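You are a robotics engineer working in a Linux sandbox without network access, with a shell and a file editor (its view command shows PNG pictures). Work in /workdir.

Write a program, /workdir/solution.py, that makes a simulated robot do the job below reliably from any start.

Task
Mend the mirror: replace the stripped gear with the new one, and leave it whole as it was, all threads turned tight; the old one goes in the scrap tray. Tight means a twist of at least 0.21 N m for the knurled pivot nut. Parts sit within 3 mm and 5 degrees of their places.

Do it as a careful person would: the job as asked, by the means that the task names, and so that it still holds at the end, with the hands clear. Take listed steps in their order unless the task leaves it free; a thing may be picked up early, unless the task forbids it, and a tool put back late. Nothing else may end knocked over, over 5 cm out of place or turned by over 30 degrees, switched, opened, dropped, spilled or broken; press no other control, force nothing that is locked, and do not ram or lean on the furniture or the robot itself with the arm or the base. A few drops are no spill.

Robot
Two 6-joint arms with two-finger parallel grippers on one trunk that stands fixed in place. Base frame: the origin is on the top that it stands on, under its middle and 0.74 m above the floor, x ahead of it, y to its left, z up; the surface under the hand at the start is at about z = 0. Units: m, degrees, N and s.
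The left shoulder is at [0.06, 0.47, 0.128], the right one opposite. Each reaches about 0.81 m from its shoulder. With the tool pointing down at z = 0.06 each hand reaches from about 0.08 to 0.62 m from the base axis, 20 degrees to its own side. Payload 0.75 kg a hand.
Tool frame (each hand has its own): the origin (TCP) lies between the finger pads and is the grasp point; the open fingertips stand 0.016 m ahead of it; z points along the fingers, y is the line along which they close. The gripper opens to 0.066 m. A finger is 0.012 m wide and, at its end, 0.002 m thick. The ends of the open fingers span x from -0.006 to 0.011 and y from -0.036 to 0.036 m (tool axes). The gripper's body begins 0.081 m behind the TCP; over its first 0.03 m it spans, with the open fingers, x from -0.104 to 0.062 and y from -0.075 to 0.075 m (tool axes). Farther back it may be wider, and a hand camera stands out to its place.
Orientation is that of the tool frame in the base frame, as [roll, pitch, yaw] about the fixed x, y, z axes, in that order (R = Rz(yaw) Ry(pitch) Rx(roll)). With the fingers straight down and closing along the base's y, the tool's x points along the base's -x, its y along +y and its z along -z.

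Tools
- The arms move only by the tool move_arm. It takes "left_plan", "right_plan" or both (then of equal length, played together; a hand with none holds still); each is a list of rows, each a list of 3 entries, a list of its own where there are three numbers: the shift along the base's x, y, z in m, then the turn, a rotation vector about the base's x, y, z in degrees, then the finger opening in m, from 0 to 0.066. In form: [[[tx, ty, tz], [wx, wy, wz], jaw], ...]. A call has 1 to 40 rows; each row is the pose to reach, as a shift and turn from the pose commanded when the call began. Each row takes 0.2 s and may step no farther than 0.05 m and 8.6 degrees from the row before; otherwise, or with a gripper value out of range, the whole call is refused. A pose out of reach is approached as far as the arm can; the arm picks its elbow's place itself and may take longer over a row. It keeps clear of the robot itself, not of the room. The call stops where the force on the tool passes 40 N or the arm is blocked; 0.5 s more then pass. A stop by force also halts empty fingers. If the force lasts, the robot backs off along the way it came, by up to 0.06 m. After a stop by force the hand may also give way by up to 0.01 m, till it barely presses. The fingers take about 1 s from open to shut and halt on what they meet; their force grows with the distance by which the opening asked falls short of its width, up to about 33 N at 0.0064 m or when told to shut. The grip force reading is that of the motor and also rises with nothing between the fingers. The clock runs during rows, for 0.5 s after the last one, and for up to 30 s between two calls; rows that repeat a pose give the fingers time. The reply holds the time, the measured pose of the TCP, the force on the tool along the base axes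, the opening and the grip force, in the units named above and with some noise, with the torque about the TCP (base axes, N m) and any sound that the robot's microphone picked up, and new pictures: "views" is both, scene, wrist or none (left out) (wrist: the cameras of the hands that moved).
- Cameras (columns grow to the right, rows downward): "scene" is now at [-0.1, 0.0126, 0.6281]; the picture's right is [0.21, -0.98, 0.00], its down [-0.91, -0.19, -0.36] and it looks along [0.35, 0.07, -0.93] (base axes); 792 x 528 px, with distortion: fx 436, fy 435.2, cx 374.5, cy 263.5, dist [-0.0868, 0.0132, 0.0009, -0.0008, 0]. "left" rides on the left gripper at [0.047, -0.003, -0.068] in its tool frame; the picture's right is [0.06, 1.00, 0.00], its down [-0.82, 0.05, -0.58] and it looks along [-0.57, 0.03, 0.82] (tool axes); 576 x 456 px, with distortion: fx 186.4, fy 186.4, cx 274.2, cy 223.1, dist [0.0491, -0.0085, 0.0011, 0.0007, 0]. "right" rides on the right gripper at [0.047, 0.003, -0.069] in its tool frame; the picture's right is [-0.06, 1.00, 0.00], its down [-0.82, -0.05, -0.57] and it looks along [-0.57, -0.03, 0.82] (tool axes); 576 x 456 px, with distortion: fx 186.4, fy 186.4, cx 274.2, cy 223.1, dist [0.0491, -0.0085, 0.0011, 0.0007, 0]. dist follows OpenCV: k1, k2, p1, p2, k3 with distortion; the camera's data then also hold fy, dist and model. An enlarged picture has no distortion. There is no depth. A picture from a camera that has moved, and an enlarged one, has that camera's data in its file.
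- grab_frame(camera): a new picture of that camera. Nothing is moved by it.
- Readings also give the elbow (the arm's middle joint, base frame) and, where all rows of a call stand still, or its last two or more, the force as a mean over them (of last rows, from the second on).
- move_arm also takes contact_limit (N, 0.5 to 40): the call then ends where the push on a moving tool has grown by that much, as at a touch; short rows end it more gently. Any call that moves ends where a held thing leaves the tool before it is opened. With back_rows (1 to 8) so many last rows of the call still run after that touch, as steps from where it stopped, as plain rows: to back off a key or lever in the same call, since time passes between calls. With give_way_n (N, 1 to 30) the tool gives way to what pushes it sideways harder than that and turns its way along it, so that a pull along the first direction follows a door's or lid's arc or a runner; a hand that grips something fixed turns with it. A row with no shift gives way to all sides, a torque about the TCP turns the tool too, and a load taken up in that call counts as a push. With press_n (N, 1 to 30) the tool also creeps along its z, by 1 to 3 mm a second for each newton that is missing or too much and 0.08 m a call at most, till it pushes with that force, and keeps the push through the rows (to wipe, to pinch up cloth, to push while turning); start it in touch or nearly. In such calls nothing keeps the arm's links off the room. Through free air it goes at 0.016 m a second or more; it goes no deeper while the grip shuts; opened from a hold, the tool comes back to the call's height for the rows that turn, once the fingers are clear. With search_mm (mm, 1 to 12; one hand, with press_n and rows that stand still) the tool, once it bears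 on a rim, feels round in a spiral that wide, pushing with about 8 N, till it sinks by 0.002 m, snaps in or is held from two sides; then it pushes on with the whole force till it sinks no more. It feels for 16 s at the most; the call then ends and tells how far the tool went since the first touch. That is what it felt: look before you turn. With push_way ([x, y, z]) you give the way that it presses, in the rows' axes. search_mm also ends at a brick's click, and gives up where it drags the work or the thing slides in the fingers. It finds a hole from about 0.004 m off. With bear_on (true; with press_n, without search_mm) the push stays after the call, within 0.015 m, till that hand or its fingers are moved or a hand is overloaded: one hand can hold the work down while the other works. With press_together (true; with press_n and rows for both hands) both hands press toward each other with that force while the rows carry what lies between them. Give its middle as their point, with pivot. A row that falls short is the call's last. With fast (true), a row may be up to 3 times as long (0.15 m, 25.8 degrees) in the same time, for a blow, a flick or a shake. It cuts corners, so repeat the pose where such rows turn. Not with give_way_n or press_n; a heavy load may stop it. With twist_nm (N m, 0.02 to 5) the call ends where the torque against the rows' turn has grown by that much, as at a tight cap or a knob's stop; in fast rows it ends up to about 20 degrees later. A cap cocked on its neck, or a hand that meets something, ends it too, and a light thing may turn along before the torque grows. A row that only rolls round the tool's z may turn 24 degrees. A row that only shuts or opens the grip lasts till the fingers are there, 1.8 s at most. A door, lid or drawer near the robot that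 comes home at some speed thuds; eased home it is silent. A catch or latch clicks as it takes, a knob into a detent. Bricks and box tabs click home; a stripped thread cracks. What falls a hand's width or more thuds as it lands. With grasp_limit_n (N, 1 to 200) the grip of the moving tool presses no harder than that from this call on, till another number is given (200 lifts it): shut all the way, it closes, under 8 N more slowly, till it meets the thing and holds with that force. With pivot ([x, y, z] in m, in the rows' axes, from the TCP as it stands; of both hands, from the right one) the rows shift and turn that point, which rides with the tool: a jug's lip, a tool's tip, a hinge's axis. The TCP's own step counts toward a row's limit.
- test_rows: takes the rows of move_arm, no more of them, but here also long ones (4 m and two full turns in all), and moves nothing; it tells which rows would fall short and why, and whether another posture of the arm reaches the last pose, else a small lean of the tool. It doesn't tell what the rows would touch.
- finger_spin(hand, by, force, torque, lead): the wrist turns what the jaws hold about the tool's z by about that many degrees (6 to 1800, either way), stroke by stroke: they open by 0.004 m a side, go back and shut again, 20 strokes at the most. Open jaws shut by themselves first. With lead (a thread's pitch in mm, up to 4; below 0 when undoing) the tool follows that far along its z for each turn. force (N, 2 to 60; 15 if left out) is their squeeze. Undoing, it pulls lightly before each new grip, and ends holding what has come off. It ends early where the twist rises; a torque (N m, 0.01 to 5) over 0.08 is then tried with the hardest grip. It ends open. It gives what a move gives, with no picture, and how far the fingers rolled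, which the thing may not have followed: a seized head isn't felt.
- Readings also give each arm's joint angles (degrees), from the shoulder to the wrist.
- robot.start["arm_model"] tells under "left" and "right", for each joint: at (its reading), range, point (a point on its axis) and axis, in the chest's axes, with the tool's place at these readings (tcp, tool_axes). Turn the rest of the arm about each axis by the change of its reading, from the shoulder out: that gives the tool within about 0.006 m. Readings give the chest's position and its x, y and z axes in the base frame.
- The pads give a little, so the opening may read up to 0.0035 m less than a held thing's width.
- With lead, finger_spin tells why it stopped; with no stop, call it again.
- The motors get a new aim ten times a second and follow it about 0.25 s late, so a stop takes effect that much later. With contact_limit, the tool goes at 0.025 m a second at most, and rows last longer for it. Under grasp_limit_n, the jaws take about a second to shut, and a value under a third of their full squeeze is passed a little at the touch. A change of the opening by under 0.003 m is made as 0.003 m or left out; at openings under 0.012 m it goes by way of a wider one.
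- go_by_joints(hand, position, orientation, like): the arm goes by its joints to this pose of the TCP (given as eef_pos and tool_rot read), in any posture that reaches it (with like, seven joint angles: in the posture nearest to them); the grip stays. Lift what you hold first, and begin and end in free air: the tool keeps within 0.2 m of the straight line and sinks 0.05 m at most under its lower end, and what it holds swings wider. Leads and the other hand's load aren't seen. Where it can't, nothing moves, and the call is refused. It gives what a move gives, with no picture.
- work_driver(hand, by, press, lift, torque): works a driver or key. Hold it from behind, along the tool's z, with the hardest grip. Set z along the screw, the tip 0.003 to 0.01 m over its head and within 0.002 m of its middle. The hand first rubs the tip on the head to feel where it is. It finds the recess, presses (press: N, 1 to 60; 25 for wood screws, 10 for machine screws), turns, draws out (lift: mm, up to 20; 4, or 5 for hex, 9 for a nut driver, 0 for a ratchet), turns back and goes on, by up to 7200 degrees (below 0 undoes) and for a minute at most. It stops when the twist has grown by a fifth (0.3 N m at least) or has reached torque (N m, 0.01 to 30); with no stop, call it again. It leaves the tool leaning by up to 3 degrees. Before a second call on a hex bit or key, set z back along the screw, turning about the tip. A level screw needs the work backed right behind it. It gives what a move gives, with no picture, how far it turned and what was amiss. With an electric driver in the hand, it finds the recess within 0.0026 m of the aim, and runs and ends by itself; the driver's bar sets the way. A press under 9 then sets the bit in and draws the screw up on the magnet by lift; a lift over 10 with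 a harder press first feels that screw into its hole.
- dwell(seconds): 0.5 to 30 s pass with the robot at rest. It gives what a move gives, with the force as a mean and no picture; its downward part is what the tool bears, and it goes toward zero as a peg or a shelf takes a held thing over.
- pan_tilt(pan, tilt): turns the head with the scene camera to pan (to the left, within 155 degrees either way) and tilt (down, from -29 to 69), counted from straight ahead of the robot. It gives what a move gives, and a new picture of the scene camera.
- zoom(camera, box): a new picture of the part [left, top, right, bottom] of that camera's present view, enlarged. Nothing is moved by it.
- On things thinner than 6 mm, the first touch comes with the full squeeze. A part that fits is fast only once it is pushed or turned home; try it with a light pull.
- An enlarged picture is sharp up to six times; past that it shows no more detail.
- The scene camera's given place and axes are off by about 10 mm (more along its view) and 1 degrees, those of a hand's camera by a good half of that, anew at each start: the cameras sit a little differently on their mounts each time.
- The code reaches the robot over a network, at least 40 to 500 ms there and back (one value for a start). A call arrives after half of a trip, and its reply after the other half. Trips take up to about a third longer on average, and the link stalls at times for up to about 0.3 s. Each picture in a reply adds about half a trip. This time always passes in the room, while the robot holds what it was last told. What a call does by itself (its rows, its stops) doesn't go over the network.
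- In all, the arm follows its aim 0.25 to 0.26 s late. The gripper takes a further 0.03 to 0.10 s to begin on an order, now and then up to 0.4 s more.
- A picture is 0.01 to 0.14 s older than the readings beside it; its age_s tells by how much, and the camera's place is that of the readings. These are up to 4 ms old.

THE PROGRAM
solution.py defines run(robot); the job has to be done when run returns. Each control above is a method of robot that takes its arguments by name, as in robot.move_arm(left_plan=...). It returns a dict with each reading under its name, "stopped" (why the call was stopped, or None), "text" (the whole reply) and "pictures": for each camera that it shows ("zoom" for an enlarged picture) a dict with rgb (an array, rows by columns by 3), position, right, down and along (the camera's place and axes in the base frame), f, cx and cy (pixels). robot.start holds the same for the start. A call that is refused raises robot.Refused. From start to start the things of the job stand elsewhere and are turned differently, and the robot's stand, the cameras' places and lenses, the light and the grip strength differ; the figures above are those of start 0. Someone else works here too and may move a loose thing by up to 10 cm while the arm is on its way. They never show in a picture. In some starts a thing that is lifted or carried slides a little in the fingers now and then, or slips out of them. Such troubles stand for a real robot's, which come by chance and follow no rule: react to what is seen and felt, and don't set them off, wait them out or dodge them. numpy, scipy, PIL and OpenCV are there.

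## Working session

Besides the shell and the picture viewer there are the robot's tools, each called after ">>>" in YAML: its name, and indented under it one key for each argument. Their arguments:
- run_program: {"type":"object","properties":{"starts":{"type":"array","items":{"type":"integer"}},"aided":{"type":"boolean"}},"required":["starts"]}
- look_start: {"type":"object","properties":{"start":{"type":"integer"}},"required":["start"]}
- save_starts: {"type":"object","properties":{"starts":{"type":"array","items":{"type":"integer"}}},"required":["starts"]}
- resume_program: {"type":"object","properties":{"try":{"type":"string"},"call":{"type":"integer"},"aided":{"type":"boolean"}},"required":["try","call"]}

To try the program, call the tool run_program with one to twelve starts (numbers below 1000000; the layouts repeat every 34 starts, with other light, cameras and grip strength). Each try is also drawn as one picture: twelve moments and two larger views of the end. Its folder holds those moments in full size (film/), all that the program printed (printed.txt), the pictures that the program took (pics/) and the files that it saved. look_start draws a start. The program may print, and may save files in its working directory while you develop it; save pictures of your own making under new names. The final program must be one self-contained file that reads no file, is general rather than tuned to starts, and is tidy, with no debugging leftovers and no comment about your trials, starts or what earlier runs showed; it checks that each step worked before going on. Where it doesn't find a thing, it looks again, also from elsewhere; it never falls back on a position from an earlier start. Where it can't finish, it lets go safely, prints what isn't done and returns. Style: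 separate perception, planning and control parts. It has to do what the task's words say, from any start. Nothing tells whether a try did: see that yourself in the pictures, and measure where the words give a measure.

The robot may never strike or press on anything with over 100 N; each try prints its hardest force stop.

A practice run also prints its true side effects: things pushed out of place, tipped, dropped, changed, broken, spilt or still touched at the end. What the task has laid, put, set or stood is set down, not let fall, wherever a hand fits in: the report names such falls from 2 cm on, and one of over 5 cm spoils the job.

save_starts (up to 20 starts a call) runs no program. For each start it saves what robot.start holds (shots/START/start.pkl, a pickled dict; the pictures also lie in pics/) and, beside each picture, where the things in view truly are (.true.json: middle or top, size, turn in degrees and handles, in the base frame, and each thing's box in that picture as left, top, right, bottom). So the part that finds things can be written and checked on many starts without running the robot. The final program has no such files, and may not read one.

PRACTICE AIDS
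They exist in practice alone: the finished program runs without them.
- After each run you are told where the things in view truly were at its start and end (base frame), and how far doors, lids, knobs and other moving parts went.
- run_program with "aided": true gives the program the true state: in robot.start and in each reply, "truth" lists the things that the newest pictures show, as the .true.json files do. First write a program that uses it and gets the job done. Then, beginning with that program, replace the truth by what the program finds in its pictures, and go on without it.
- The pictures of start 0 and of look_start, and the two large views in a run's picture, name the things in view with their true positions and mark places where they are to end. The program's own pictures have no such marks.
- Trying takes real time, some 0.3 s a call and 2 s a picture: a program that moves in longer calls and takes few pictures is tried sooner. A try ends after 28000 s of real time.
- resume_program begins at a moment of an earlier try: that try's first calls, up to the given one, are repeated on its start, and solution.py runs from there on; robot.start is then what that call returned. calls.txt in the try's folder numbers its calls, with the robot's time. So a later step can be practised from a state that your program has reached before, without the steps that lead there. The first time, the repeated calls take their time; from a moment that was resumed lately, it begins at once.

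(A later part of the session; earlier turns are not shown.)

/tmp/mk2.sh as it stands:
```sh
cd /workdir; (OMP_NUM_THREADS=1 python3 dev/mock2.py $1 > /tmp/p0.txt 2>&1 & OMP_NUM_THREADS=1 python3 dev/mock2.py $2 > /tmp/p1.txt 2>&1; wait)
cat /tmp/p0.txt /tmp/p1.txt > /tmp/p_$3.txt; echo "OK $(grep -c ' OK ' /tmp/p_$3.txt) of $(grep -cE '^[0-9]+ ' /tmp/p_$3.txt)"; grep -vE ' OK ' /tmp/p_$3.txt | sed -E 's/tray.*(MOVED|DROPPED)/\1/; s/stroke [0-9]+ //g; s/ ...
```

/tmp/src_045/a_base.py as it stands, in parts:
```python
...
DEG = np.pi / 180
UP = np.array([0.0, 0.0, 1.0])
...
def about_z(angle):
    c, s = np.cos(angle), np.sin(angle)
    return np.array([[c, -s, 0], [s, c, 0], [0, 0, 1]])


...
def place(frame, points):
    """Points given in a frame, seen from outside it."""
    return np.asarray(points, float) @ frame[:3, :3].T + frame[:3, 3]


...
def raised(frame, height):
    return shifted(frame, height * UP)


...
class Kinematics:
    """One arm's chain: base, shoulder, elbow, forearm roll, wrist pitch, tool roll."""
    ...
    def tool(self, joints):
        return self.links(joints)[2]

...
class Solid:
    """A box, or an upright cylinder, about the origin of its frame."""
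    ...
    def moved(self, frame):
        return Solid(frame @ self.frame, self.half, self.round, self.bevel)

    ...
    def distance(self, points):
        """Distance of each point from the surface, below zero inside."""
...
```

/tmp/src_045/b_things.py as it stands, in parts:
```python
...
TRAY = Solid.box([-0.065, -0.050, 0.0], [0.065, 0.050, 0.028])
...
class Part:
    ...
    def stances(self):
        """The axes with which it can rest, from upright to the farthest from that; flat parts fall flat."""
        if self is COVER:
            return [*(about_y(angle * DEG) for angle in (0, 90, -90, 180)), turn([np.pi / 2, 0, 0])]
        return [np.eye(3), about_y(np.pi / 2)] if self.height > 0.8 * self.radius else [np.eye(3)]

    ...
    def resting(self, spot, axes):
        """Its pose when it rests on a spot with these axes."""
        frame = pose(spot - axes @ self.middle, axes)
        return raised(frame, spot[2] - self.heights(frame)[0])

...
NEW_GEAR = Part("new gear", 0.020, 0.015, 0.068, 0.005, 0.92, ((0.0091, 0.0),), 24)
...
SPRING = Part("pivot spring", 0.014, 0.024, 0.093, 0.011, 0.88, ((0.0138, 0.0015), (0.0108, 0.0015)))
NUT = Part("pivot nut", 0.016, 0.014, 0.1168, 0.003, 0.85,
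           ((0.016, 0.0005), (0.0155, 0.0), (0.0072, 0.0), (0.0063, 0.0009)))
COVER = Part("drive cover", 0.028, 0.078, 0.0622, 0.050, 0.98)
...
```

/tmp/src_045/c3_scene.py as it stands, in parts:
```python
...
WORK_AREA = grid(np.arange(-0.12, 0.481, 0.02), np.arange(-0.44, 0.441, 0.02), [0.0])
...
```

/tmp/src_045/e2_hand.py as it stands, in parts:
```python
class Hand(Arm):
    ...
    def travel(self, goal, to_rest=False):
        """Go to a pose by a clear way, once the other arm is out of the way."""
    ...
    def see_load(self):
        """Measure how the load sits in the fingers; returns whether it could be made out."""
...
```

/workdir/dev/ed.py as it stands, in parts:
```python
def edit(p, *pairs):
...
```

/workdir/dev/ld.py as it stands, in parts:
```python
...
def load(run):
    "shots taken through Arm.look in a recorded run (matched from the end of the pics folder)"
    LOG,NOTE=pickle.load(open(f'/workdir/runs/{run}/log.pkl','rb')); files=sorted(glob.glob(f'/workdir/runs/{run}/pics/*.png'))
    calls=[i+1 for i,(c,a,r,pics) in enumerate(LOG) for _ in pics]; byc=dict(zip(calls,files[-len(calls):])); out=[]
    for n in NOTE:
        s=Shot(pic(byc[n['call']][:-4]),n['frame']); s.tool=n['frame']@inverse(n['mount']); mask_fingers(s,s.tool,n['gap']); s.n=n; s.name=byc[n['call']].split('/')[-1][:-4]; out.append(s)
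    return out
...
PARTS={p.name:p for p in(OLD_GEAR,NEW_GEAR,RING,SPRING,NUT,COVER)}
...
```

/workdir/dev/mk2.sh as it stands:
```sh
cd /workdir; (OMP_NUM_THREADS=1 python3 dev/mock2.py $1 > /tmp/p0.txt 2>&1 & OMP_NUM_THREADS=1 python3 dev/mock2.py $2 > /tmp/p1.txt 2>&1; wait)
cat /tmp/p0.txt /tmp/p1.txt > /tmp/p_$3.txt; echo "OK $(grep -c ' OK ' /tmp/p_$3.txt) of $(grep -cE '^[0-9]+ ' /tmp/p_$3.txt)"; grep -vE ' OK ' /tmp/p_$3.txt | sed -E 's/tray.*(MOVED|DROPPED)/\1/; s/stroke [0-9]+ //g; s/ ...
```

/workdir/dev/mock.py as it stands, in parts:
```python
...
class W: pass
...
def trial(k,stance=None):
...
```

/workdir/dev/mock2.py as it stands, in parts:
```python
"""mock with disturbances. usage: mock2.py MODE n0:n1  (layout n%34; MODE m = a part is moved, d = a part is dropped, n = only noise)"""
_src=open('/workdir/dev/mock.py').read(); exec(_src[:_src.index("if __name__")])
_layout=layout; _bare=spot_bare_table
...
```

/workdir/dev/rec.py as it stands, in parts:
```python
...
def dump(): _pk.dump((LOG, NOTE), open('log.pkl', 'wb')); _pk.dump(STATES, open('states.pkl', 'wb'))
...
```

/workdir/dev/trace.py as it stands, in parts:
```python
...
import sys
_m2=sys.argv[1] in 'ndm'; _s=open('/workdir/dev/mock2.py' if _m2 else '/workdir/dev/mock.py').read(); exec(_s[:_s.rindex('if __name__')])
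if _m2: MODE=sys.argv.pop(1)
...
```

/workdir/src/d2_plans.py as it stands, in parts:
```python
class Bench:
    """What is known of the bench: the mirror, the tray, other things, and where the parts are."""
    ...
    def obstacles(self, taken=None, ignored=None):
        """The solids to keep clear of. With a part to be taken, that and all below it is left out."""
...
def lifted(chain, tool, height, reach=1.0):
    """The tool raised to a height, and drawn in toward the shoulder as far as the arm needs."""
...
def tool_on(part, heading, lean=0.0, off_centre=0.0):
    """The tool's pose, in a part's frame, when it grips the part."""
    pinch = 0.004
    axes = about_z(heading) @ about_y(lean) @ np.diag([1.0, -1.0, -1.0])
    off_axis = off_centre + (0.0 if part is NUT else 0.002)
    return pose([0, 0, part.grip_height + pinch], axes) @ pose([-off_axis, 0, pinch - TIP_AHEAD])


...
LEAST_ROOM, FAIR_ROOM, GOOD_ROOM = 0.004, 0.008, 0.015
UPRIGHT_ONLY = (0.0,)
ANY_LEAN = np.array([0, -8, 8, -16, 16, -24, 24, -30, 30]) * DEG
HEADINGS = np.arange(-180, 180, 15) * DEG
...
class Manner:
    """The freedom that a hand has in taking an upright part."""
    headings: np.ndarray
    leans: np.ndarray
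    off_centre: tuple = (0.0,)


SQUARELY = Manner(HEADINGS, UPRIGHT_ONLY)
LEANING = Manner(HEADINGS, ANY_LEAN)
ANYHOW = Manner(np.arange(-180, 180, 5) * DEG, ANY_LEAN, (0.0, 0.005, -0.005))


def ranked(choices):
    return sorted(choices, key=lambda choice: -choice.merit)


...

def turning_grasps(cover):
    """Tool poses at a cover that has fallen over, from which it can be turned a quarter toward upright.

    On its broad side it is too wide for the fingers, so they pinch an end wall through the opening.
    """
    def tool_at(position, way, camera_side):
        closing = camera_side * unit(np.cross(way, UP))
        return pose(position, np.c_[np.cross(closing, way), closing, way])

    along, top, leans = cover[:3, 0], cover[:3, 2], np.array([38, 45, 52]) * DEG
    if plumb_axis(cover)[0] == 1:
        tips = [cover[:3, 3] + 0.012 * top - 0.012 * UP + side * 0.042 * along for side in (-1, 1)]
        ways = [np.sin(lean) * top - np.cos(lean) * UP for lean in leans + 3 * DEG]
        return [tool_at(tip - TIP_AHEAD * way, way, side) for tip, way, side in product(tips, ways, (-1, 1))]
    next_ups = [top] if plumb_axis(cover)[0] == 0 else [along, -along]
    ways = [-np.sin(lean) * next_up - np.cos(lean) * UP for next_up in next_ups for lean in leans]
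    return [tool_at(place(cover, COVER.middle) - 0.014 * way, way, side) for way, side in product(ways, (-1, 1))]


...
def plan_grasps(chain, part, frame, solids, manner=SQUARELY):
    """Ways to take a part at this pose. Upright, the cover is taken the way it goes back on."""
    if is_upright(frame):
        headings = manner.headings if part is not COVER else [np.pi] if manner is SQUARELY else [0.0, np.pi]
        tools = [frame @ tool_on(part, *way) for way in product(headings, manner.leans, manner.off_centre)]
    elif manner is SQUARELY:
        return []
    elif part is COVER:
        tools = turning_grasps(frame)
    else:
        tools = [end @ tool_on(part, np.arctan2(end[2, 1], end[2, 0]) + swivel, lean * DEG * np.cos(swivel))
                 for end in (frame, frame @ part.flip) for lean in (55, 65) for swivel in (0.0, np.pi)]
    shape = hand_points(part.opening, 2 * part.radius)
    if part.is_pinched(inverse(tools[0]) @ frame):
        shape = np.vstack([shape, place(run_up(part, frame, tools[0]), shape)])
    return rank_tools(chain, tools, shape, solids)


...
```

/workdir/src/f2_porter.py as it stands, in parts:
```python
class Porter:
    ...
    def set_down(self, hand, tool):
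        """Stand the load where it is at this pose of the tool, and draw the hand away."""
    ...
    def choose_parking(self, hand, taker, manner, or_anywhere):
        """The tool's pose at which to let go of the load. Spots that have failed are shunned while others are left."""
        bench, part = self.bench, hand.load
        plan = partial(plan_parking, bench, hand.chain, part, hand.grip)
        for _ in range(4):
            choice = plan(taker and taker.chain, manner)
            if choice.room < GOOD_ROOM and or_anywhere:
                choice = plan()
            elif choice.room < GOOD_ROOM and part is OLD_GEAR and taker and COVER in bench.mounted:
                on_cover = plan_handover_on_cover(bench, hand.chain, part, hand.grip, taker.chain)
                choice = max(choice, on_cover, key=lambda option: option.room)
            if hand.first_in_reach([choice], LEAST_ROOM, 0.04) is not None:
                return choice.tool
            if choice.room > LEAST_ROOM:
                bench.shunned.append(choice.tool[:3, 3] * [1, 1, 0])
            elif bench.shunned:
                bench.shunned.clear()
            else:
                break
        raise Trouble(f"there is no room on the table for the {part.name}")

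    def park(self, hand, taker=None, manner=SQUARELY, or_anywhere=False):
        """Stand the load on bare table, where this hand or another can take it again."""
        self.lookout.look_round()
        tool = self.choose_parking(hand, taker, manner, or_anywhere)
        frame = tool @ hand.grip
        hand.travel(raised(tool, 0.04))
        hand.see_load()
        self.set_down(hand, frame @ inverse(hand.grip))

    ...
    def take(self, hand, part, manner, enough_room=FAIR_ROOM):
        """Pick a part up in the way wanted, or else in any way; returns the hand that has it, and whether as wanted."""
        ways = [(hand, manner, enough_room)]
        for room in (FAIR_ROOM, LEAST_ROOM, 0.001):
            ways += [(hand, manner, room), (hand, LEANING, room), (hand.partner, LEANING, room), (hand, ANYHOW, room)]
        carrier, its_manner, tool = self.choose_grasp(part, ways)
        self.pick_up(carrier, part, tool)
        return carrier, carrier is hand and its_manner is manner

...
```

```bash
cd /workdir && pkill -f mk2.sh; pkill -f mock2.py; sleep 1; pkill -f mk2.sh; pkill -f mock2.py; python - <<'E'
exec(open('dev/ed.py').read())
edit('src/f2_porter.py',
("choice = max(choice, on_cover, key=lambda option: option.room)","choice = ranked([choice, on_cover])[0]"),
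("""        hand.travel(raised(tool, 0.04))
        hand.see_load()
        self.set_down(hand, frame""","""        hand.travel(lifted(hand.chain, tool, tool[2, 3] + 0.04))
        hand.see_load()
        self.set_down(hand, frame"""))
edit('src/d2_plans.py',
('''    """The freedom that a hand has in taking an upright part."""
    headings: np.ndarray
    leans: np.ndarray
    off_centre: tuple = (0.0,)
''','''    """The freedom that a hand has in taking a part.

    slants are its angles to the axis of a round part on its side; at a right angle it can move it but not stand it up.
    """
    headings: np.ndarray
    leans: np.ndarray
    slants: tuple = ()
    off_centre: tuple = (0.0,)
'''),
("LEANING = Manner(HEADINGS, ANY_LEAN)","LEANING = Manner(HEADINGS, ANY_LEAN, (55, 65))"),
("ANY_LEAN, (0.0, 0.005, -0.005))","ANY_LEAN, (45, 55, 65, 80, 90), (0.0, 0.005, -0.005))"),
("""+ swivel, lean * DEG * np.cos(swivel))
                 for end in (frame, frame @ part.flip) for lean in (55, 65) for swivel in (0.0, np.pi)]""",
"""+ swivel, slant * DEG * np.cos(swivel))
                 for end, slant, swivel in product((frame, frame @ part.flip), manner.slants, (0.0, np.pi))]"""))
E
grep -n "def recognise" -B30 -A32 src/c2_models.py; grep -n "def fit_held" -A22 src/c2_models.py; ps aux | grep mock | head -3
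```

```text
119-    best = best_fit([fit for fit in fits_near(shot, part, guesses, within, 0.1 if askew or rolled else 0.02)
120-                     if lowest < place(fit.frame, part.middle)[2] - height < 0.013], guess)
121-    if part is COVER and best.seen and is_reversed(shot, best.frame):
122-        best.frame = best.frame @ part.flip
123-    middle, axes = place(best.frame, part.middle), best.frame[:3, :3] if askew else squared(best.frame)
124-    if rolled:
125-        # From the side, a part's size tells its distance badly; the surface under it tells more.
126-        middle = shot.on_level(shot.project(middle), height)[0]
127-    return Fit(pose(middle - axes @ part.middle, axes), best.support, best.seen)
128-
129-
130-def colour_share(shot, points, *names):
131-    """The share of these points that show in any of the named colours."""
132-    colours, cells = Colours(shot), shot.cells(shot.project(points))
133-    return np.any([getattr(colours, name)[cells] for name in names], 0).mean()
134-
135-
136-def convincing(shot, part, fit):
137-    """A fit's pose if it is good enough to be the part, else None.
138-
139-    On their sides, spring and nut have outlines that other edges mimic, so their colours count as well.
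140-    """
141-    body = place(fit.frame, part.middle + 0.85 * (part.points - part.middle))
142-    if part is SPRING:
143-        return fit.frame if fit.merit > 0.5 * part.likeness and colour_share(shot, body, "green") > 0.35 else None
144-    if part is NUT and colour_share(shot, body, "red", "black") > 0.6:
145-        return None
146-    return fit.frame if fit.merit > 0.68 * part.likeness else None
147-
148-
149:def recognise(shot, part, spot, within):
150-    """A part's pose if it shows near a spot, in any of the ways that it can rest; else None."""
151-    fits = []
152-    for stance in part.stances:
153-        fits.append(find_part(shot, part, part.resting(spot, stance), within))
154-        note("search", part.name, fits[-1], part.resting(spot, stance), spot)
155-        if fits[-1].merit > 0.8 * part.likeness:
156-            break
157-    return convincing(shot, part, best_fit(fits, None))
158-
159-
160-def find_on_plate(shot, mirror, part):
161-    """A part's pose if it stands on the mirror's plate beside the drive; else None."""
162-    spots = place(mirror, grid([-0.04, 0.0, 0.04, 0.08], [-0.05, 0.05], [PLATE.top]))
163-    best = best_fit([find_part(shot, part, upright(spot), 0.02) for spot in spots], mirror)
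164-    note("on plate", part.name, best)
165-    return convincing(shot, part, best)
166-
167-
168-def find_loose_cover(shot, mirror):
169-    """The cover's pose if it has come down on the drive, however askew; else None."""
170-    seat = mirror @ raised(COVER.mounted, 0.006)
171-    tips = [np.zeros(3), *(15 * DEG * np.vstack([np.eye(3)[:2], -np.eye(3)[:2]]))]
172-    guesses = [seat @ pose(0.06 * length(tip) * UP, about_z(angle) @ turn(tip))
173-               for tip in tips for angle in np.array([0, -15, 15, -30, 30]) * DEG]
174-    fit = best_fit(fits_near(shot, COVER, guesses, 0.03, 0.1), seat)
175-    note("loose cover", fit, seat)
176-    return fit.frame if fit.support > 0.62 else None
177-
178-
179-def fit_held(shot, part, grip):
180-    """A held part's pose, from a shot given in the tool's frame; between the pads it may slide and swing."""
181-    spread = [0.012, 0.05, 0.05, 0.004, 0.0005, 0.004]
179:def fit_held(shot, part, grip):
180-    """A held part's pose, from a shot given in the tool's frame; between the pads it may slide and swing."""
181-    spread = [0.012, 0.05, 0.05, 0.004, 0.0005, 0.004]
182-    fit = fit_part([shot], part, grip, spread, (12, 8, 6, 4, 3, 2))
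183-    far, good = (0.014, 0.85) if part is COVER else (0.008, 0.62)
184-    slides = grid(np.arange(-far, far + 1e-4, 0.0005), [0.0], np.arange(-far, far + 1e-4, 0.001))
185-    for swing in np.array([0, -8, 8, -16, 16]) * DEG:
186-        if fit.support > good:
187-            break
188-        swung = nudged(grip, np.array([0, swing, 0, 0, 0, 0]))
189-        for _, start in best_shifts(shot, lambda eye: part_outline(part, eye, teeth=False), swung, slides, 2, 3.0):
190-            other = fit_part([shot], part, start, spread, (8, 6, 4, 3, 2))
191-            fit = other if other.support > fit.support + 0.04 else fit
192-    return fit
193-
194-
195-SEATED_WITHIN = 0.003
196-
197-
198-def shows_spring_top(shot, mirror):
199-    """Whether the green of the spring's top coil shows all round the post."""
200-    coil = unhidden(circle(0.0123, SPRING.seat + 0.021, 36), place(inverse(mirror), shot.eye), [THREAD])
201-    return colour_share(shot, place(mirror, coil[:, :3]), "green") > 0.65
agent    20032  0.0  0.0   4320  2668 ?        S    06:17   0:00 grep mock
```

```bash
cd /workdir && python - <<'E'
exec(open('dev/ed.py').read())
edit('src/f2_porter.py',
(("        ways = [(hand, manner, enough_room)]\n","        carrier, its_manner, tool ="),
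"""        holds = [(hand, manner), (hand, LEANING), (hand.partner, LEANING), (hand, ANYHOW), (hand.partner, ANYHOW)]
        ways = [(*hold, room) for room in (FAIR_ROOM, LEAST_ROOM, 0.001) if room <= enough_room for hold in holds]
"""))
E
cat dev/state.py; python dev/state.py 047_start231 352; ./build.sh dev/rec.py dev/st.py
(nohup sh -c 'sh /tmp/mk2.sh "d 136:204" "d 204:272" db; sh /tmp/mk2.sh "n 0:34" "n 34:68" nb; sh /tmp/mk2.sh "m 136:170" "m 170:204" mb;  sh /tmp/mk2.sh "d 33" "d 67" dc' > /tmp/mock2b.txt 2>&1 &)
```

```text
import sys,pickle,base64
run,call=sys.argv[1],int(sys.argv[2]); S=pickle.load(open(f'/workdir/runs/{run}/states.pkl','rb'))
open('/workdir/dev/st.py','w').write('RESUME = (%d, %r)\n'%(call,base64.b64encode(S[call]).decode()))
```

>>> resume_program:
  try: "047_start231"
  call: 352

```text
start 231: the program ran to its end; ended at 925 s after 218 calls; force stops 0; side effects: none; picture: runs/048_start231/film.png
truly, at the start (base frame, m): new gear middle [0.225, 0.225, 0.008], turned -85.0 degrees; drive cover middle [0.135, 0.185, 0.101], turned -90.0 degrees; scrap top [0.173, -0.156, 0.004], turned -66.0 degrees; leaflet middle [0.403, 0.212, 0.133], turned -79.0 degrees
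truly, at the end (base frame, m): new gear middle [0.135, 0.2, 0.076], turned -168.0 degrees; thrust ring middle [0.135, 0.2, 0.088], turned -137.0 degrees; pivot spring middle [0.135, 0.2, 0.105], turned -100.0 degrees; drive cover middle [0.135, 0.185, 0.101], turned -90.0 degrees; stripped gear middle [0.176, -0.165, 0.012], turned -102.0 degrees; scrap top [0.173, -0.156, 0.004], turned -66.0 degrees; leaflet middle [0.403, 0.212, 0.133], turned -79.0 degrees; scrap tray middle [0.173, -0.156, 0.014], turned -66.0 degrees
The nut holds a twist of 0.35 N m.
The mirror is mended, and the stripped gear lies in the scrap tray.
```

```bash
cd /workdir && grep -v -E "feel|stroke|run |tighten" runs/048_start231/notes.txt | head -30 | cut -c1-130
```

```text
== put on the pivot nut call 354 t 534.0
[357] find pivot nut 0.65/201 [-0.   0.   0.3] deg [ 1.5 -1.9  0. ] mm
[359] find pivot nut 0.69/201 [-0.   0.   0.1] deg [ 0.6 -0.5  0. ] mm
[364] load pivot nut 0.69/159 [-0.   0.2 -0.5] deg [ 1.8  0.1 -1.7] mm
[365] spot tray 0.9687
[367] load pivot nut 0.71/159 [ 0.   0.  -0.1] deg [0. 0. 0.] mm
[374] rest pivot nut 0.0019
[379] find pivot nut 0.74/200 [ 0.   0.  -0.2] deg [-3.8 -1.3 -0. ] mm
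[381] find pivot nut 0.77/200 [-0.   0.  -0.2] deg [ 1.1 -1.   0. ] mm
[387] load pivot nut 0.70/157 [-0.  -0.1 -0.5] deg [ 0.3  0.  -1.9] mm
[388] spot tray 0.9687
[391] load pivot nut 0.78/157 [-0.  -0.1  0. ] deg [-0.  0. -0.] mm
[398] rest pivot nut 0.0029
[403] find pivot nut 0.82/199 [-0. -0. -0.] deg [-1.  -5.   3.2] mm
[405] find pivot nut 0.68/197 [-0.  0. -0.] deg [ 0.7 -0.8 -1. ] mm
[410] load pivot nut 0.70/160 [-0.4  0.8  0.1] deg [ 0.1  0.1 -0.4] mm
[410] square [ 0.1  1.3 -0. ] deg [-0.2 -0.1  0.5] mm
[412] load pivot nut 0.69/160 [ 0.1  0.1 -0. ] deg [ 0.1 -0.  -0.1] mm
[412] square [-0.   1.3 -0. ] deg [-0.3 -0.1  0.4] mm
[420] fed 1.1000 17.5000 [-0.4 -0.1  0.1] deg [0.5 0.7 0. ] mm
[507] sight post  0.82/540 [-0.1 -0.1  0.1] deg [ 0.5 -0.6  0.2] mm
[507] on post pivot nut 1.1000 0.0000
== put on the drive cover call 507 t 812.9
[509] find drive cover 1.00/192 [-0.  0.  0.] deg [ 0.2  1.5 -0.3] mm
[511] find drive cover 1.00/192 [-0.   0.  -0.1] deg [-0.  -0.7  0.1] mm
[518] load drive cover 1.00/165 [ 0.2  0.4 -0.1] deg [-0.3 -0.1 -0.5] mm
[518] square [ 0.2 -0.5  0. ] deg [-0.5 -0.1 -0.1] mm
[520] load drive cover 1.00/164 [0.1 0.  0. ] deg [ 0.  -0.1  0. ] mm
[520] square [ 0.3 -0.5  0. ] deg [-0.5 -0.1 -0.1] mm
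[532] SOUND snap
```

View /workdir/runs/048_start231/film.png

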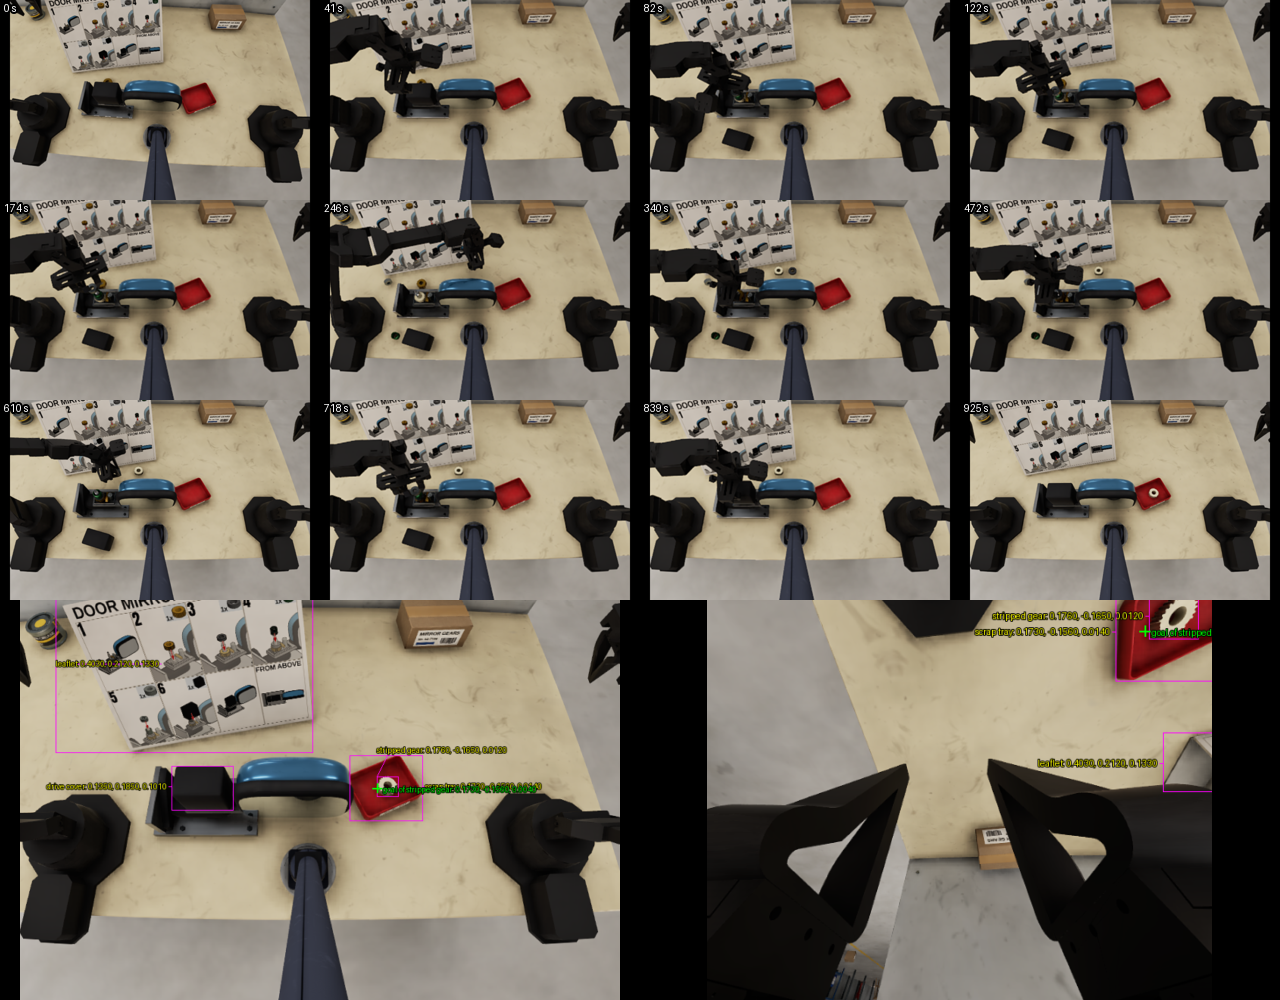

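```bash
cd /workdir; sleep 570; cat /tmp/p0.txt /tmp/p1.txt | wc -l; cat /tmp/mock2b.txt
```

```text
98
```

```bash
cd /workdir && sleep 420; cat /tmp/mock2b.txt
```

```text
(no output)
```

```bash
cd /workdir && wc -l /tmp/p0.txt /tmp/p1.txt; grep -hv ' OK ' /tmp/p0.txt /tmp/p1.txt | sed -E 's/tray.*(MOVED|DROPPED)/\1/; s/stroke [0-9]+ //g; s/risk.*edge [-0-9]+//' | cut -c1-330
```

```text
   65 /tmp/p0.txt
   65 /tmp/p1.txt
  130 total
139 BAD [0.13 0.09] DROPPED drive cover at [ 0.218 -0.016] z[0. 0. 1.]  10s ['put on the drive cover: the drive cover slipped from the fingers', 'put on the drive cover: no hand can get at the drive cover']
169 BAD [ 0.16 -0.01] DROPPED drive cover at [ 0.028 -0.084] z[-0. -0. -1.]  15s ['put on the drive cover: the drive cover slipped from the fingers', 'put on the drive cover: no hand can get at the drive cover']
171 BAD [0.13 0.1 ] DROPPED pivot spring at [0.2   0.223] z[ 0.7 -0.7  0. ]  8s ['put on the pivot spring: the pivot spring slipped from the fingers', 'put on the pivot spring: no hand can get at the pivot spring']
174 BAD [0.14 0.09] DROPPED drive cover at [0.251 0.1  ] z[-0.8  0.6  0. ]  10s ['put on the drive cover: the drive cover slipped from the fingers', 'put on the drive cover: no hand can get at the drive cover']
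197 BAD [0.13 0.21] DROPPED pivot spring at [0.181 0.39 ] z[ 0.1 -1.   0. ]  12s ['take off the pivot spring: the pivot spring slipped from the fingers', 'put on the pivot spring: no hand can get at the pivot spring']
211 BAD [0.13 0.1 ] DROPPED pivot nut at [ 0.22  -0.021] z[0.2 1.  0. ]  9s ['put on the pivot nut: the pivot nut slipped from the fingers', 'put on the pivot nut: no hand can get at the pivot nut']
257 BAD [ 0.17 -0.25] DROPPED pivot nut at [ 0.079 -0.273] z[ 0.5 -0.9  0. ]  13s ['put on the pivot nut: the pivot nut slipped from the fingers', 'put on the pivot nut: no hand can get at the pivot nut']
258 BAD [0.14 0.2 ] DROPPED drive cover at [0.027 0.204] z[ 0.3 -0.9  0. ]  9s ['put on the drive cover: the drive cover slipped from the fingers', 'put on the drive cover: no hand can get at the drive cover']
259 BAD [0.13 0.11] DROPPED drive cover at [0.023 0.088] z[ 1.  -0.2  0. ]  11s ['put on the drive cover: the drive cover slipped from the fingers', 'put on the drive cover: no hand can get at the drive cover']
268 BAD [ 0.1  -0.15] DROPPED drive cover at [ 0.268 -0.128] z[-0.8  0.6  0. ]  10s ['take off the drive cover: the drive cover slipped from the fingers', 'put on the drive cover: no hand can get at the drive cover']
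```

```bash
cd /workdir && cat dev/t_side.py; cat > dev/stuck.py <<'E'
"""static survey: after random drops beside a normally parked bench, how often is there no grasp? dumps benches. usage: stuck.py"""
_s=open('/workdir/dev/mock2.py').read(); exec(_s[:_s.rindex('if __name__')])
MODE='n'; OUT={}
_mark=mark
class Done(Exception): pass
def mark(job,name,index=0):
    b=job.bench
    if name in('put on the pivot spring','put on the drive cover','put on the new gear'):
        OUT[W.k,name]=dict(mirror=b.mirror,tray=b.tray,clutter=[(s.frame,s.half,s.round,s.bevel) for s in b.clutter],table=b.table.copy(),mounted=[p.name for p in b.mounted],lying={p.name:f for p,f in b.lying.items()},board=W.board)
    if name=='put on the drive cover': raise Done
    _mark(job,name,index)
for k in range(34):
    try: trial(k)
    except Done: pass
pickle.dump(OUT,open('/workdir/dev/benches.pkl','wb'))
E
OMP_NUM_THREADS=1 timeout 570 python dev/stuck.py; ls -la dev/benches.pkl; cat /tmp/mock2b.txt | cut -c1-200
```

```text
exec(open('/workdir/dev/t_hand.py').read().split("if __name__")[0])
import os
def share():
    r=np.random.default_rng(1); res=[]
    for d in sorted(glob.glob('/workdir/runs/028_*')):
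        run=os.path.basename(d); S=pickle.load(open(d+'/states.pkl','rb'))
        call=[c for c in S if pickle.loads(S[c])['index']==10]
        if not call: continue
        b,st=bench_of(run,call[0]); b.lying.pop(COVER,None); sp=b.free_spots(); sol=b.obstacles(); n=0
        while n<15:
            spot=sp[r.integers(len(sp))]; f=COVER.resting(spot,about_z(r.uniform(-np.pi,np.pi))@COVER.stances[4]); l=place(inverse(b.mirror),spot)
            if length(l)<.22 and l[0]<.06 and min(s.distance(place(f,COVER.points)).min() for s in sol)>.003:
                n+=1; res.append(max(plan_grasps(Kinematics(s),COVER,f,sol,ANY_LEAN)[0].room for s in(1,-1)))
    res=np.array(res); print(len(res),'room>1mm %.2f >4mm %.2f'%((res>.001).mean(),(res>.004).mean()))
share()
OK 126 of 136
139 BAD [0.13 0.09] DROPPED drive cover at [ 0.218 -0.016] z[0. 0. 1.]  10s ['put on the drive cover: the drive cover slipped from the fingers', 'put on the drive cover: no hand can get at the drive c
169 BAD [ 0.16 -0.01] DROPPED drive cover at [ 0.028 -0.084] z[-0. -0. -1.]  15s ['put on the drive cover: the drive cover slipped from the fingers', 'put on the drive cover: no hand can get at the dr
171 BAD [0.13 0.1 ] DROPPED pivot spring at [0.2   0.223] z[ 0.7 -0.7  0. ]  8s ['put on the pivot spring: the pivot spring slipped from the fingers', 'put on the pivot spring: no hand can get at the 
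174 BAD [0.14 0.09] DROPPED drive cover at [0.251 0.1  ] z[-0.8  0.6  0. ]  10s ['put on the drive cover: the drive cover slipped from the fingers', 'put on the drive cover: no hand can get at the dri
197 BAD [0.13 0.21] DROPPED pivot spring at [0.181 0.39 ] z[ 0.1 -1.   0. ]  12s ['take off the pivot spring: the pivot spring slipped from the fingers', 'put on the pivot spring: no hand can get at t
211 BAD [0.13 0.1 ] DROPPED pivot nut at [ 0.22  -0.021] z[0.2 1.  0. ]  9s ['put on the pivot nut: the pivot nut slipped from the fingers', 'put on the pivot nut: no hand can get at the pivot nut']
257 BAD [ 0.17 -0.25] DROPPED pivot nut at [ 0.079 -0.273] z[ 0.5 -0.9  0. ]  13s ['put on the pivot nut: the pivot nut slipped from the fingers', 'put on the pivot nut: no hand can get at the pivot n
258 BAD [0.14 0.2 ] DROPPED drive cover at [0.027 0.204] z[ 0.3 -0.9  0. ]  9s ['put on the drive cover: the drive cover slipped from the fingers', 'put on the drive cover: no hand can get at the driv
259 BAD [0.13 0.11] DROPPED drive cover at [0.023 0.088] z[ 1.  -0.2  0. ]  11s ['put on the drive cover: the drive cover slipped from the fingers', 'put on the drive cover: no hand can get at the dri
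268 BAD [ 0.1  -0.15] DROPPED drive cover at [ 0.268 -0.128] z[-0.8  0.6  0. ]  10s ['take off the drive cover: the drive cover slipped from the fingers', 'put on the drive cover: no hand can get at tls: cannot access 'dev/benches.pkl': No such file or directory
```

```bash
cd /workdir && cat > dev/stuck.py <<'E'
"""static survey: after random drops beside recorded benches, how often is there no grasp?"""
exec(open('/workdir/dev/ld.py').read())
def benches(index):
    for d in sorted(glob.glob('/workdir/runs/04[67]_*/states.pkl')):
        for raw in pickle.load(open(d,'rb')).values():
            s=pickle.loads(raw)
            if s['index']==index:
                b=Bench(); b.mirror,b.tray,b.clutter,b.table=s['mirror'],s['tray'],[Solid(*x) for x in s['clutter']],s['table'].astype(int)
                b.mounted=[PARTS[n] for n in s['mounted']]; b.lying={PARTS[n]:f for n,f in s['lying'].items()}; b.side=1 if s['fitter']=='left' else -1
                yield b
def drops(part,stance,index,n,seed=1):
    r=np.random.default_rng(seed)
    for b in benches(index):
        if part not in b.lying: continue
        home=b.lying.pop(part)[:3,3]; sol=b.obstacles(); ok=WORK_AREA[b.table>=0]; k=0
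        while k<n:
            spot=(b.mirror[:3,3]+r.uniform()*(home-b.mirror[:3,3])+np.r_[r.normal(0,.06,2),0])*[1,1,0]; f=part.resting(spot,about_z(r.uniform(-np.pi,np.pi))@part.stances[stance])
            if np.linalg.norm(ok-spot,axis=1).min()<.02 and min(s.distance(place(f,part.points)).min() for s in sol)>.001 and TRAY.moved(b.tray).distance(spot+.01*UP)>0:
                k+=1; yield b,f,sol
def best(b,part,f,sol):
    room=-1
    for m in(LEANING,ANYHOW):
        for s in(b.side,-b.side):
            room=max(room,plan_grasps(Kinematics(s),part,f,sol,m)[0].room)
            if room>.004: return room
    return room
def survey(part,stance,index,n):
    res=np.array([best(b,part,f,sol) for b,f,sol in drops(part,stance,index,n)])
    print(part.name,stance,len(res),'room>1mm %.2f >4mm %.2f'%((res>.001).mean(),(res>.004).mean()),flush=True)
if __name__=='__main__':
    for a in((COVER,0,10),(COVER,1,10),(COVER,3,10),(COVER,4,10),(SPRING,1,8),(NUT,1,9),(NUT,0,9),(NEW_GEAR,0,6)): survey(*a,6)
E
OMP_NUM_THREADS=1 timeout 570 python dev/stuck.py; cat /tmp/mock2b.txt | tail -n +12 | cut -c1-200
```

```text
drive cover 0 132 room>1mm 0.95 >4mm 0.94
drive cover 1 132 room>1mm 0.51 >4mm 0.45
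drive cover 3 132 room>1mm 0.80 >4mm 0.75
drive cover 4 132 room>1mm 0.40 >4mm 0.37
pivot spring 1 138 room>1mm 0.83 >4mm 0.75
pivot nut 1 138 room>1mm 0.79 >4mm 0.75
pivot nut 0 138 room>1mm 0.94 >4mm 0.93
new gear 0 144 room>1mm 0.82 >4mm 0.78
```

```bash
cd /workdir && cat dev/falls.py | head -30; grep -h -B0 "slipped from" runs/0[234]*/notes.txt | sed -E 's/.*TROUBLE the (.*) slipped.*/\1/' | sort | uniq -c; for d in $(grep -l "drive cover slipped" runs/0[234]*/notes.txt); do echo -n "$d: "; grep -A12 "drive cover slipped" $d | grep -E "search drive|loose cover" | head -5 | awk '{printf "%s ", ($2=="loose"? "L"$4 : $5)}'; echo; done; cat /tmp/mock2b.txt | tail -n +12 | cut -c1-200
```

```text
"""list the induced falls of runs with the truth after the fall and the pictures that follow"""
from ld import *
import re
def falls(run):
    LOG,NOTE=pickle.load(open(f'/workdir/runs/{run}/log.pkl','rb')); L=open(f'/workdir/runs/{run}/notes.txt').read().split('\n'); out=[]
    for i,l in enumerate(L):
        m=re.match(r'\[(\d+)\] DROP (.*) near',l)
        if not m: continue
        c=int(m[1]); name=m[2]; ns=[n for n in NOTE if n['call']>c][:2]
        if not ns: continue
        t=[t for k in range(c+2,min(len(LOG),ns[-1]['call']+14)) for t in LOG[k][2].get('truth') or [] if t['name'].endswith(name)]
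        sc=[x for x in L[i:i+8] if 'on post' in x]
        out.append(dict(run=run,call=c,name=name,t=t[0] if t else None,mirror=ns[0]['mirror'],calls=[n['call'] for n in ns],score=sc[0].split(name)[-1] if sc else ''))
    return out
if __name__=='__main__':
    for run in sys.argv[1:]:
        for f in falls(run):
            t=f['t']; print(run[-2:],f['call'],f['name'][-6:],f['calls'],t and (1e3*place(inverse(f['mirror']),t['centre'])).round(0),t and round(t['tilt']),f['score'])
    152 --
     14 drive cover
     19 new gear
     40 pivot nut
     22 pivot spring
     28 stripped gear
     30 thrust ring
runs/025_start11/notes.txt: 
runs/027_start10/notes.txt: 0.80/192 0.73/192 0.73/192 0.49/192 0.00/0 
runs/027_start12/notes.txt: L0.89/192 0.15/115 1.00/192 
runs/027_start14/notes.txt: L0.81/192 
runs/027_start18/notes.txt: L0.92/192 
runs/028_start40/notes.txt: L0.00/0 0.97/192 
runs/029_start40/notes.txt: 
runs/031_start77/notes.txt: 0.00/0 0.00/0 0.00/0 0.00/0 0.00/0 
runs/032_start77/notes.txt: L0.86/192 
runs/033_start22/notes.txt: 1.00/124 
runs/038_start20/notes.txt: L0.90/192 
runs/038_start32/notes.txt: L0.76/124 
runs/039_start28/notes.txt: L0.90/192 
```

```bash
cd /workdir && python - <<'E'
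exec(open('dev/ed.py').read())
edit('src/d2_plans.py',
(('    """The freedom that a hand has in taking a part.','def ranked'),'''    """The freedom that a hand has in taking a part.

    A part that has fallen over is taken at a slant, to be stood up. At the steep leans it can only be moved.
    """
    headings: np.ndarray
    leans: np.ndarray
    off_centre: tuple = (0.0,)
    steep: tuple = ()


SQUARELY = Manner(HEADINGS, UPRIGHT_ONLY)
LEANING = Manner(HEADINGS, ANY_LEAN)
ANYHOW = Manner(np.arange(-180, 180, 5) * DEG, ANY_LEAN, (0.0, 0.005, -0.005), (0, 12, -12))


'''),
("def turning_grasps(cover):","def turning_grasps(cover, steep):"),
("for next_up in next_ups for lean in leans]","for next_up in next_ups\n            for lean in (*leans, *np.radians(steep))]"),
("tools = turning_grasps(frame)","tools = turning_grasps(frame, manner.steep)"),
("""        tools = [end @ tool_on(part, np.arctan2(end[2, 1], end[2, 0]) + swivel, slant * DEG * np.cos(swivel))
                 for end, slant, swivel in product((frame, frame @ part.flip), manner.slants, (0.0, np.pi))]""",
"""        slants = np.radians(90 - np.array([25, 35, *manner.steep]))
        tools = [end @ tool_on(part, np.arctan2(end[2, 1], end[2, 0]) + swivel, slant * np.cos(swivel))
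                 for end, slant, swivel in product((frame, frame @ part.flip), slants, (0.0, np.pi))]"""))
E
sed -i 's/for a in((COVER,0,10).*: survey/for a in((COVER,1,10),(COVER,3,10),(SPRING,1,8),(NUT,1,9)): survey/' dev/stuck.py; OMP_NUM_THREADS=1 timeout 570 python dev/stuck.py; cat /tmp/mock2b.txt | tail -n +12 | cut -c1-200
```

```text
drive cover 1 132 room>1mm 0.89 >4mm 0.88
drive cover 3 132 room>1mm 0.92 >4mm 0.92
pivot spring 1 138 room>1mm 0.81 >4mm 0.75
pivot nut 1 138 room>1mm 0.78 >4mm 0.74
```

```bash
cd /workdir && cp src/d2_plans.py /tmp/d2_keep.py && python - <<'E'
exec(open('dev/ed.py').read())
edit('src/d2_plans.py',
("""        slants = np.radians(90 - np.array([25, 35, *manner.steep]))
        tools = [end @ tool_on(part, np.arctan2(end[2, 1], end[2, 0]) + swivel, slant * np.cos(swivel))
                 for end, slant, swivel in product((frame, frame @ part.flip), slants, (0.0, np.pi))]""",
"""        slants = np.radians(90 - np.array([25, 35, *manner.steep]))
        swivels = np.radians([side + roll for side in (0, 180) for roll in manner.steep or [0]])
        tools = [end @ tool_on(part, np.arctan2(end[2, 1], end[2, 0]) + swivel, np.copysign(slant, np.cos(swivel)))
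                 for end, slant, swivel in product((frame, frame @ part.flip), slants, swivels)]"""))
E
sed -i 's/for a in((COVER,1,10).*: survey/for a in((SPRING,1,8),(NUT,1,9)): survey/' dev/stuck.py; OMP_NUM_THREADS=1 timeout 570 python dev/stuck.py; cat /tmp/mock2b.txt | tail -n +12 | cut -c1-200; wc -l /tmp/p0.txt /tmp/p1.txt
```

```text
pivot spring 1 138 room>1mm 0.88 >4mm 0.82
pivot nut 1 138 room>1mm 0.91 >4mm 0.87
  28 /tmp/p0.txt
  28 /tmp/p1.txt
  56 total
```

```bash
cd /workdir; sleep 240; cat /tmp/mock2b.txt | tail -n +12 | cut -c1-200; cat dev/tumble.py dev/tip.py dev/drop.py
```

```text
OK 68 of 68

# ---------------- dev: only the cover, tumbled in several ways ----------------
_STANCES = Part.stances
def _flip(job, axis, sign):
    hand, b = job.fitter.hand, job.bench; f = b.lying[COVER]; middle = place(f, COVER.middle); tools = []
    for s in sign:
        for lean in (38, 45, 52):
            way = -np.sin(lean * DEG) * s * f[:3, axis] - np.cos(lean * DEG) * UP; closing = unit(np.cross(way, UP))
            tools.append(pose(middle - 0.014 * way, np.c_[np.cross(closing, way), closing, way]))
    c = rank_tools(hand.chain, tools, hand_points(.066), b.obstacles(COVER))[0]
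    if c.room < .004: raise Trouble('dev flip has no room')
    s = -np.sign(c.tool[:3, 2] @ f[:3, axis]); job.porter.pick_up(hand, COVER, c.tool)
    forced = [a for a in COVER.stances if a[2, axis] * s > .9]; Part.stances = property(lambda p: forced)
    try: job.porter.park(hand, hand)
    finally: Part.stances = _STANCES
def _tumble(job, how):
    hand, b = job.fitter.hand, job.bench
    try:
        if how == 'side':
            job.lookout.look_round(); c = plan_parking(b, hand.chain, COVER, hand.grip); mid = place(c.tool @ hand.grip, COVER.middle) + .045 * UP
            held = shifted(c.tool, -place(c.tool @ hand.grip, COVER.middle))
            tools = [pose(mid, about_z(h)) @ held @ pose(place(hand.grip, COVER.middle), turn([s * 52 * DEG, 0, 0])) @ pose(-place(hand.grip, COVER.middle)) for h in HEADINGS for s in (-1, 1)]
            c = rank_tools(hand.chain, tools, hand.shape, b.obstacles())[0]; hand.travel(c.tool)
            b.last_seen[COVER] = hand.let_go(); hand.line_to(hand.pose @ pose([0, 0, -.06])); hand.rise(.06)
        else:
            job.porter.park(hand, hand); _flip(job, 0, (1, -1))
            if how == 'over': _flip(job, 2, (-1,))
            b.lose(COVER)
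    except Trouble as t:
        note('TROUBLE', 'in tumble', t); job.back_off()
    job.link.call('grab_frame', camera='scene'); t = truth(job.link, 'drive cover'); print('tumbled', how, t and (t['centre'], t.get('tilt')))
def _steps(self):
    yield 'look over the bench', self.get_ready
    hows = ['side', 'over', 'end']; r = np.random.default_rng(int(self.hands[0].lens.rgb[::9, ::9].sum()))
    for how in [hows[k] for k in r.permutation(2)]:
        yield 'take off', lambda: self.fitter.take_off(COVER) if self.fitter.hand.load is None else None
        yield 'tumble ' + how, partial(_tumble, self, how)
        yield 'put on after ' + how, partial(self.install, COVER)
    yield 'clear', self.stand_clear
Repair.steps = _steps

# ---------------- dev: lay parts on their sides ----------------
_mark = mark
def mark(job, tag, index=0):
    part = {'take off the thrust ring': SPRING, 'take off the pivot spring': NUT}.get(tag)
    if part and DROPS['rng'].random() < (.4 if part is SPRING else .2) and part in job.bench.lying and is_upright(job.bench.lying[part]):
        hand, b = job.fitter.hand, job.bench; TAG[0] = 'tip'; DROPS['used'].add('tip')
        try:
            job.porter.pick_up(hand, part, job.porter.choose_grasp(part, (hand, np.array([38, -38]) * DEG))[1])
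            tool = plan_releases(hand.chain, part, hand.grip, b.last_seen[part][:3, 3] * [1, 1, 0], b.obstacles(), np.array([76, -76]) * DEG)[0]
            if tool.room < .004: job.porter.park(hand, hand, UPRIGHT_ONLY)
            else: job.porter.set_down(hand, tool.tool) if not hand.travel(raised(tool.tool, .04)) else 0; b.lose(part); DROPS['last'] = part; note('TIPPED', part.name); job.locate(part)
        except Trouble as t: note('TROUBLE', 'in tip', t)
    _mark(job, tag, index)

# ---------------- dev: induced drops ----------------
DROPS = dict(at=None, used=set(), rng=None, chance=globals().get('CHANCE', lambda tag: 0.22))
_rise = Hand.rise
def _armed_rise(self, *a, **k):
    if DROPS['rng'] is None: DROPS['rng'] = np.random.default_rng(int(self.lens.rgb[::9, ::9].sum()) + globals().get('SEED', 0))
    r = DROPS['rng']
    if self.load is not None and TAG[0] not in DROPS['used']:
        DROPS['used'].add(TAG[0])
        if r.random() < DROPS['chance'](TAG[0]): DROPS['at'] = self.link.readings['clock'] + r.uniform(0.8, 4.0)
    return _rise(self, *a, **k)
Hand.rise = _armed_rise
_feel = Hand.feel_down
def _unarmed(self, *a, **k):
    DROPS['at'] = None
    return _feel(self, *a, **k)
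Hand.feel_down = _unarmed
_send = Arm.send
def _dropping(self, aims, **o):
    if self.load is not None and DROPS['at'] is not None:
        k = max(0, int((DROPS['at'] - self.link.readings['clock']) / .2) - 5)
        if k < min(len(aims), 34):
            DROPS['at'] = None; batch = (aims + [aims[-1]] * 4)[:k + 4]; plan = self.plan_for(batch); self.jaw = min(WIDE_OPEN, 2 * self.load.radius + .008)
            for row in plan[self.name + '_plan'][k:]: row[2] = self.jaw
            self.link.call('move_arm', **plan); self.aim = batch[-1]; self.anchored = False
            here = place(inverse(self.bench.mirror), (self.pose @ self.grip)[:3, 3]); note('DROP', self.load.name, 'near', here.round(3))
            DROPS['last'] = self.load
            return 'dropped'
    return _send(self, aims, **o)
Arm.send = _dropping
_locate = Repair.locate
def _located(self, part):
    try:
        _locate(self, part)
    finally:
        if DROPS.pop('last', None) is part:
            seen = [t for l in LOG[::-1][:40] for t in l[2].get('truth') or [] if t['name'].endswith(part.name)]
            true = place(inverse(self.bench.mirror), seen[0]['centre']).round(3) if seen else None
            mine = 'post' if part in self.bench.mounted else place(inverse(self.bench.mirror) @ self.bench.lying[part], part.height / 2 * UP).round(3) if part in self.bench.lying else None
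            line = 'FELL %s true %s size %s found %s' % (part.name, true, seen and seen[0].get('size'), mine); note(line); print(line)
Repair.locate = _located
```

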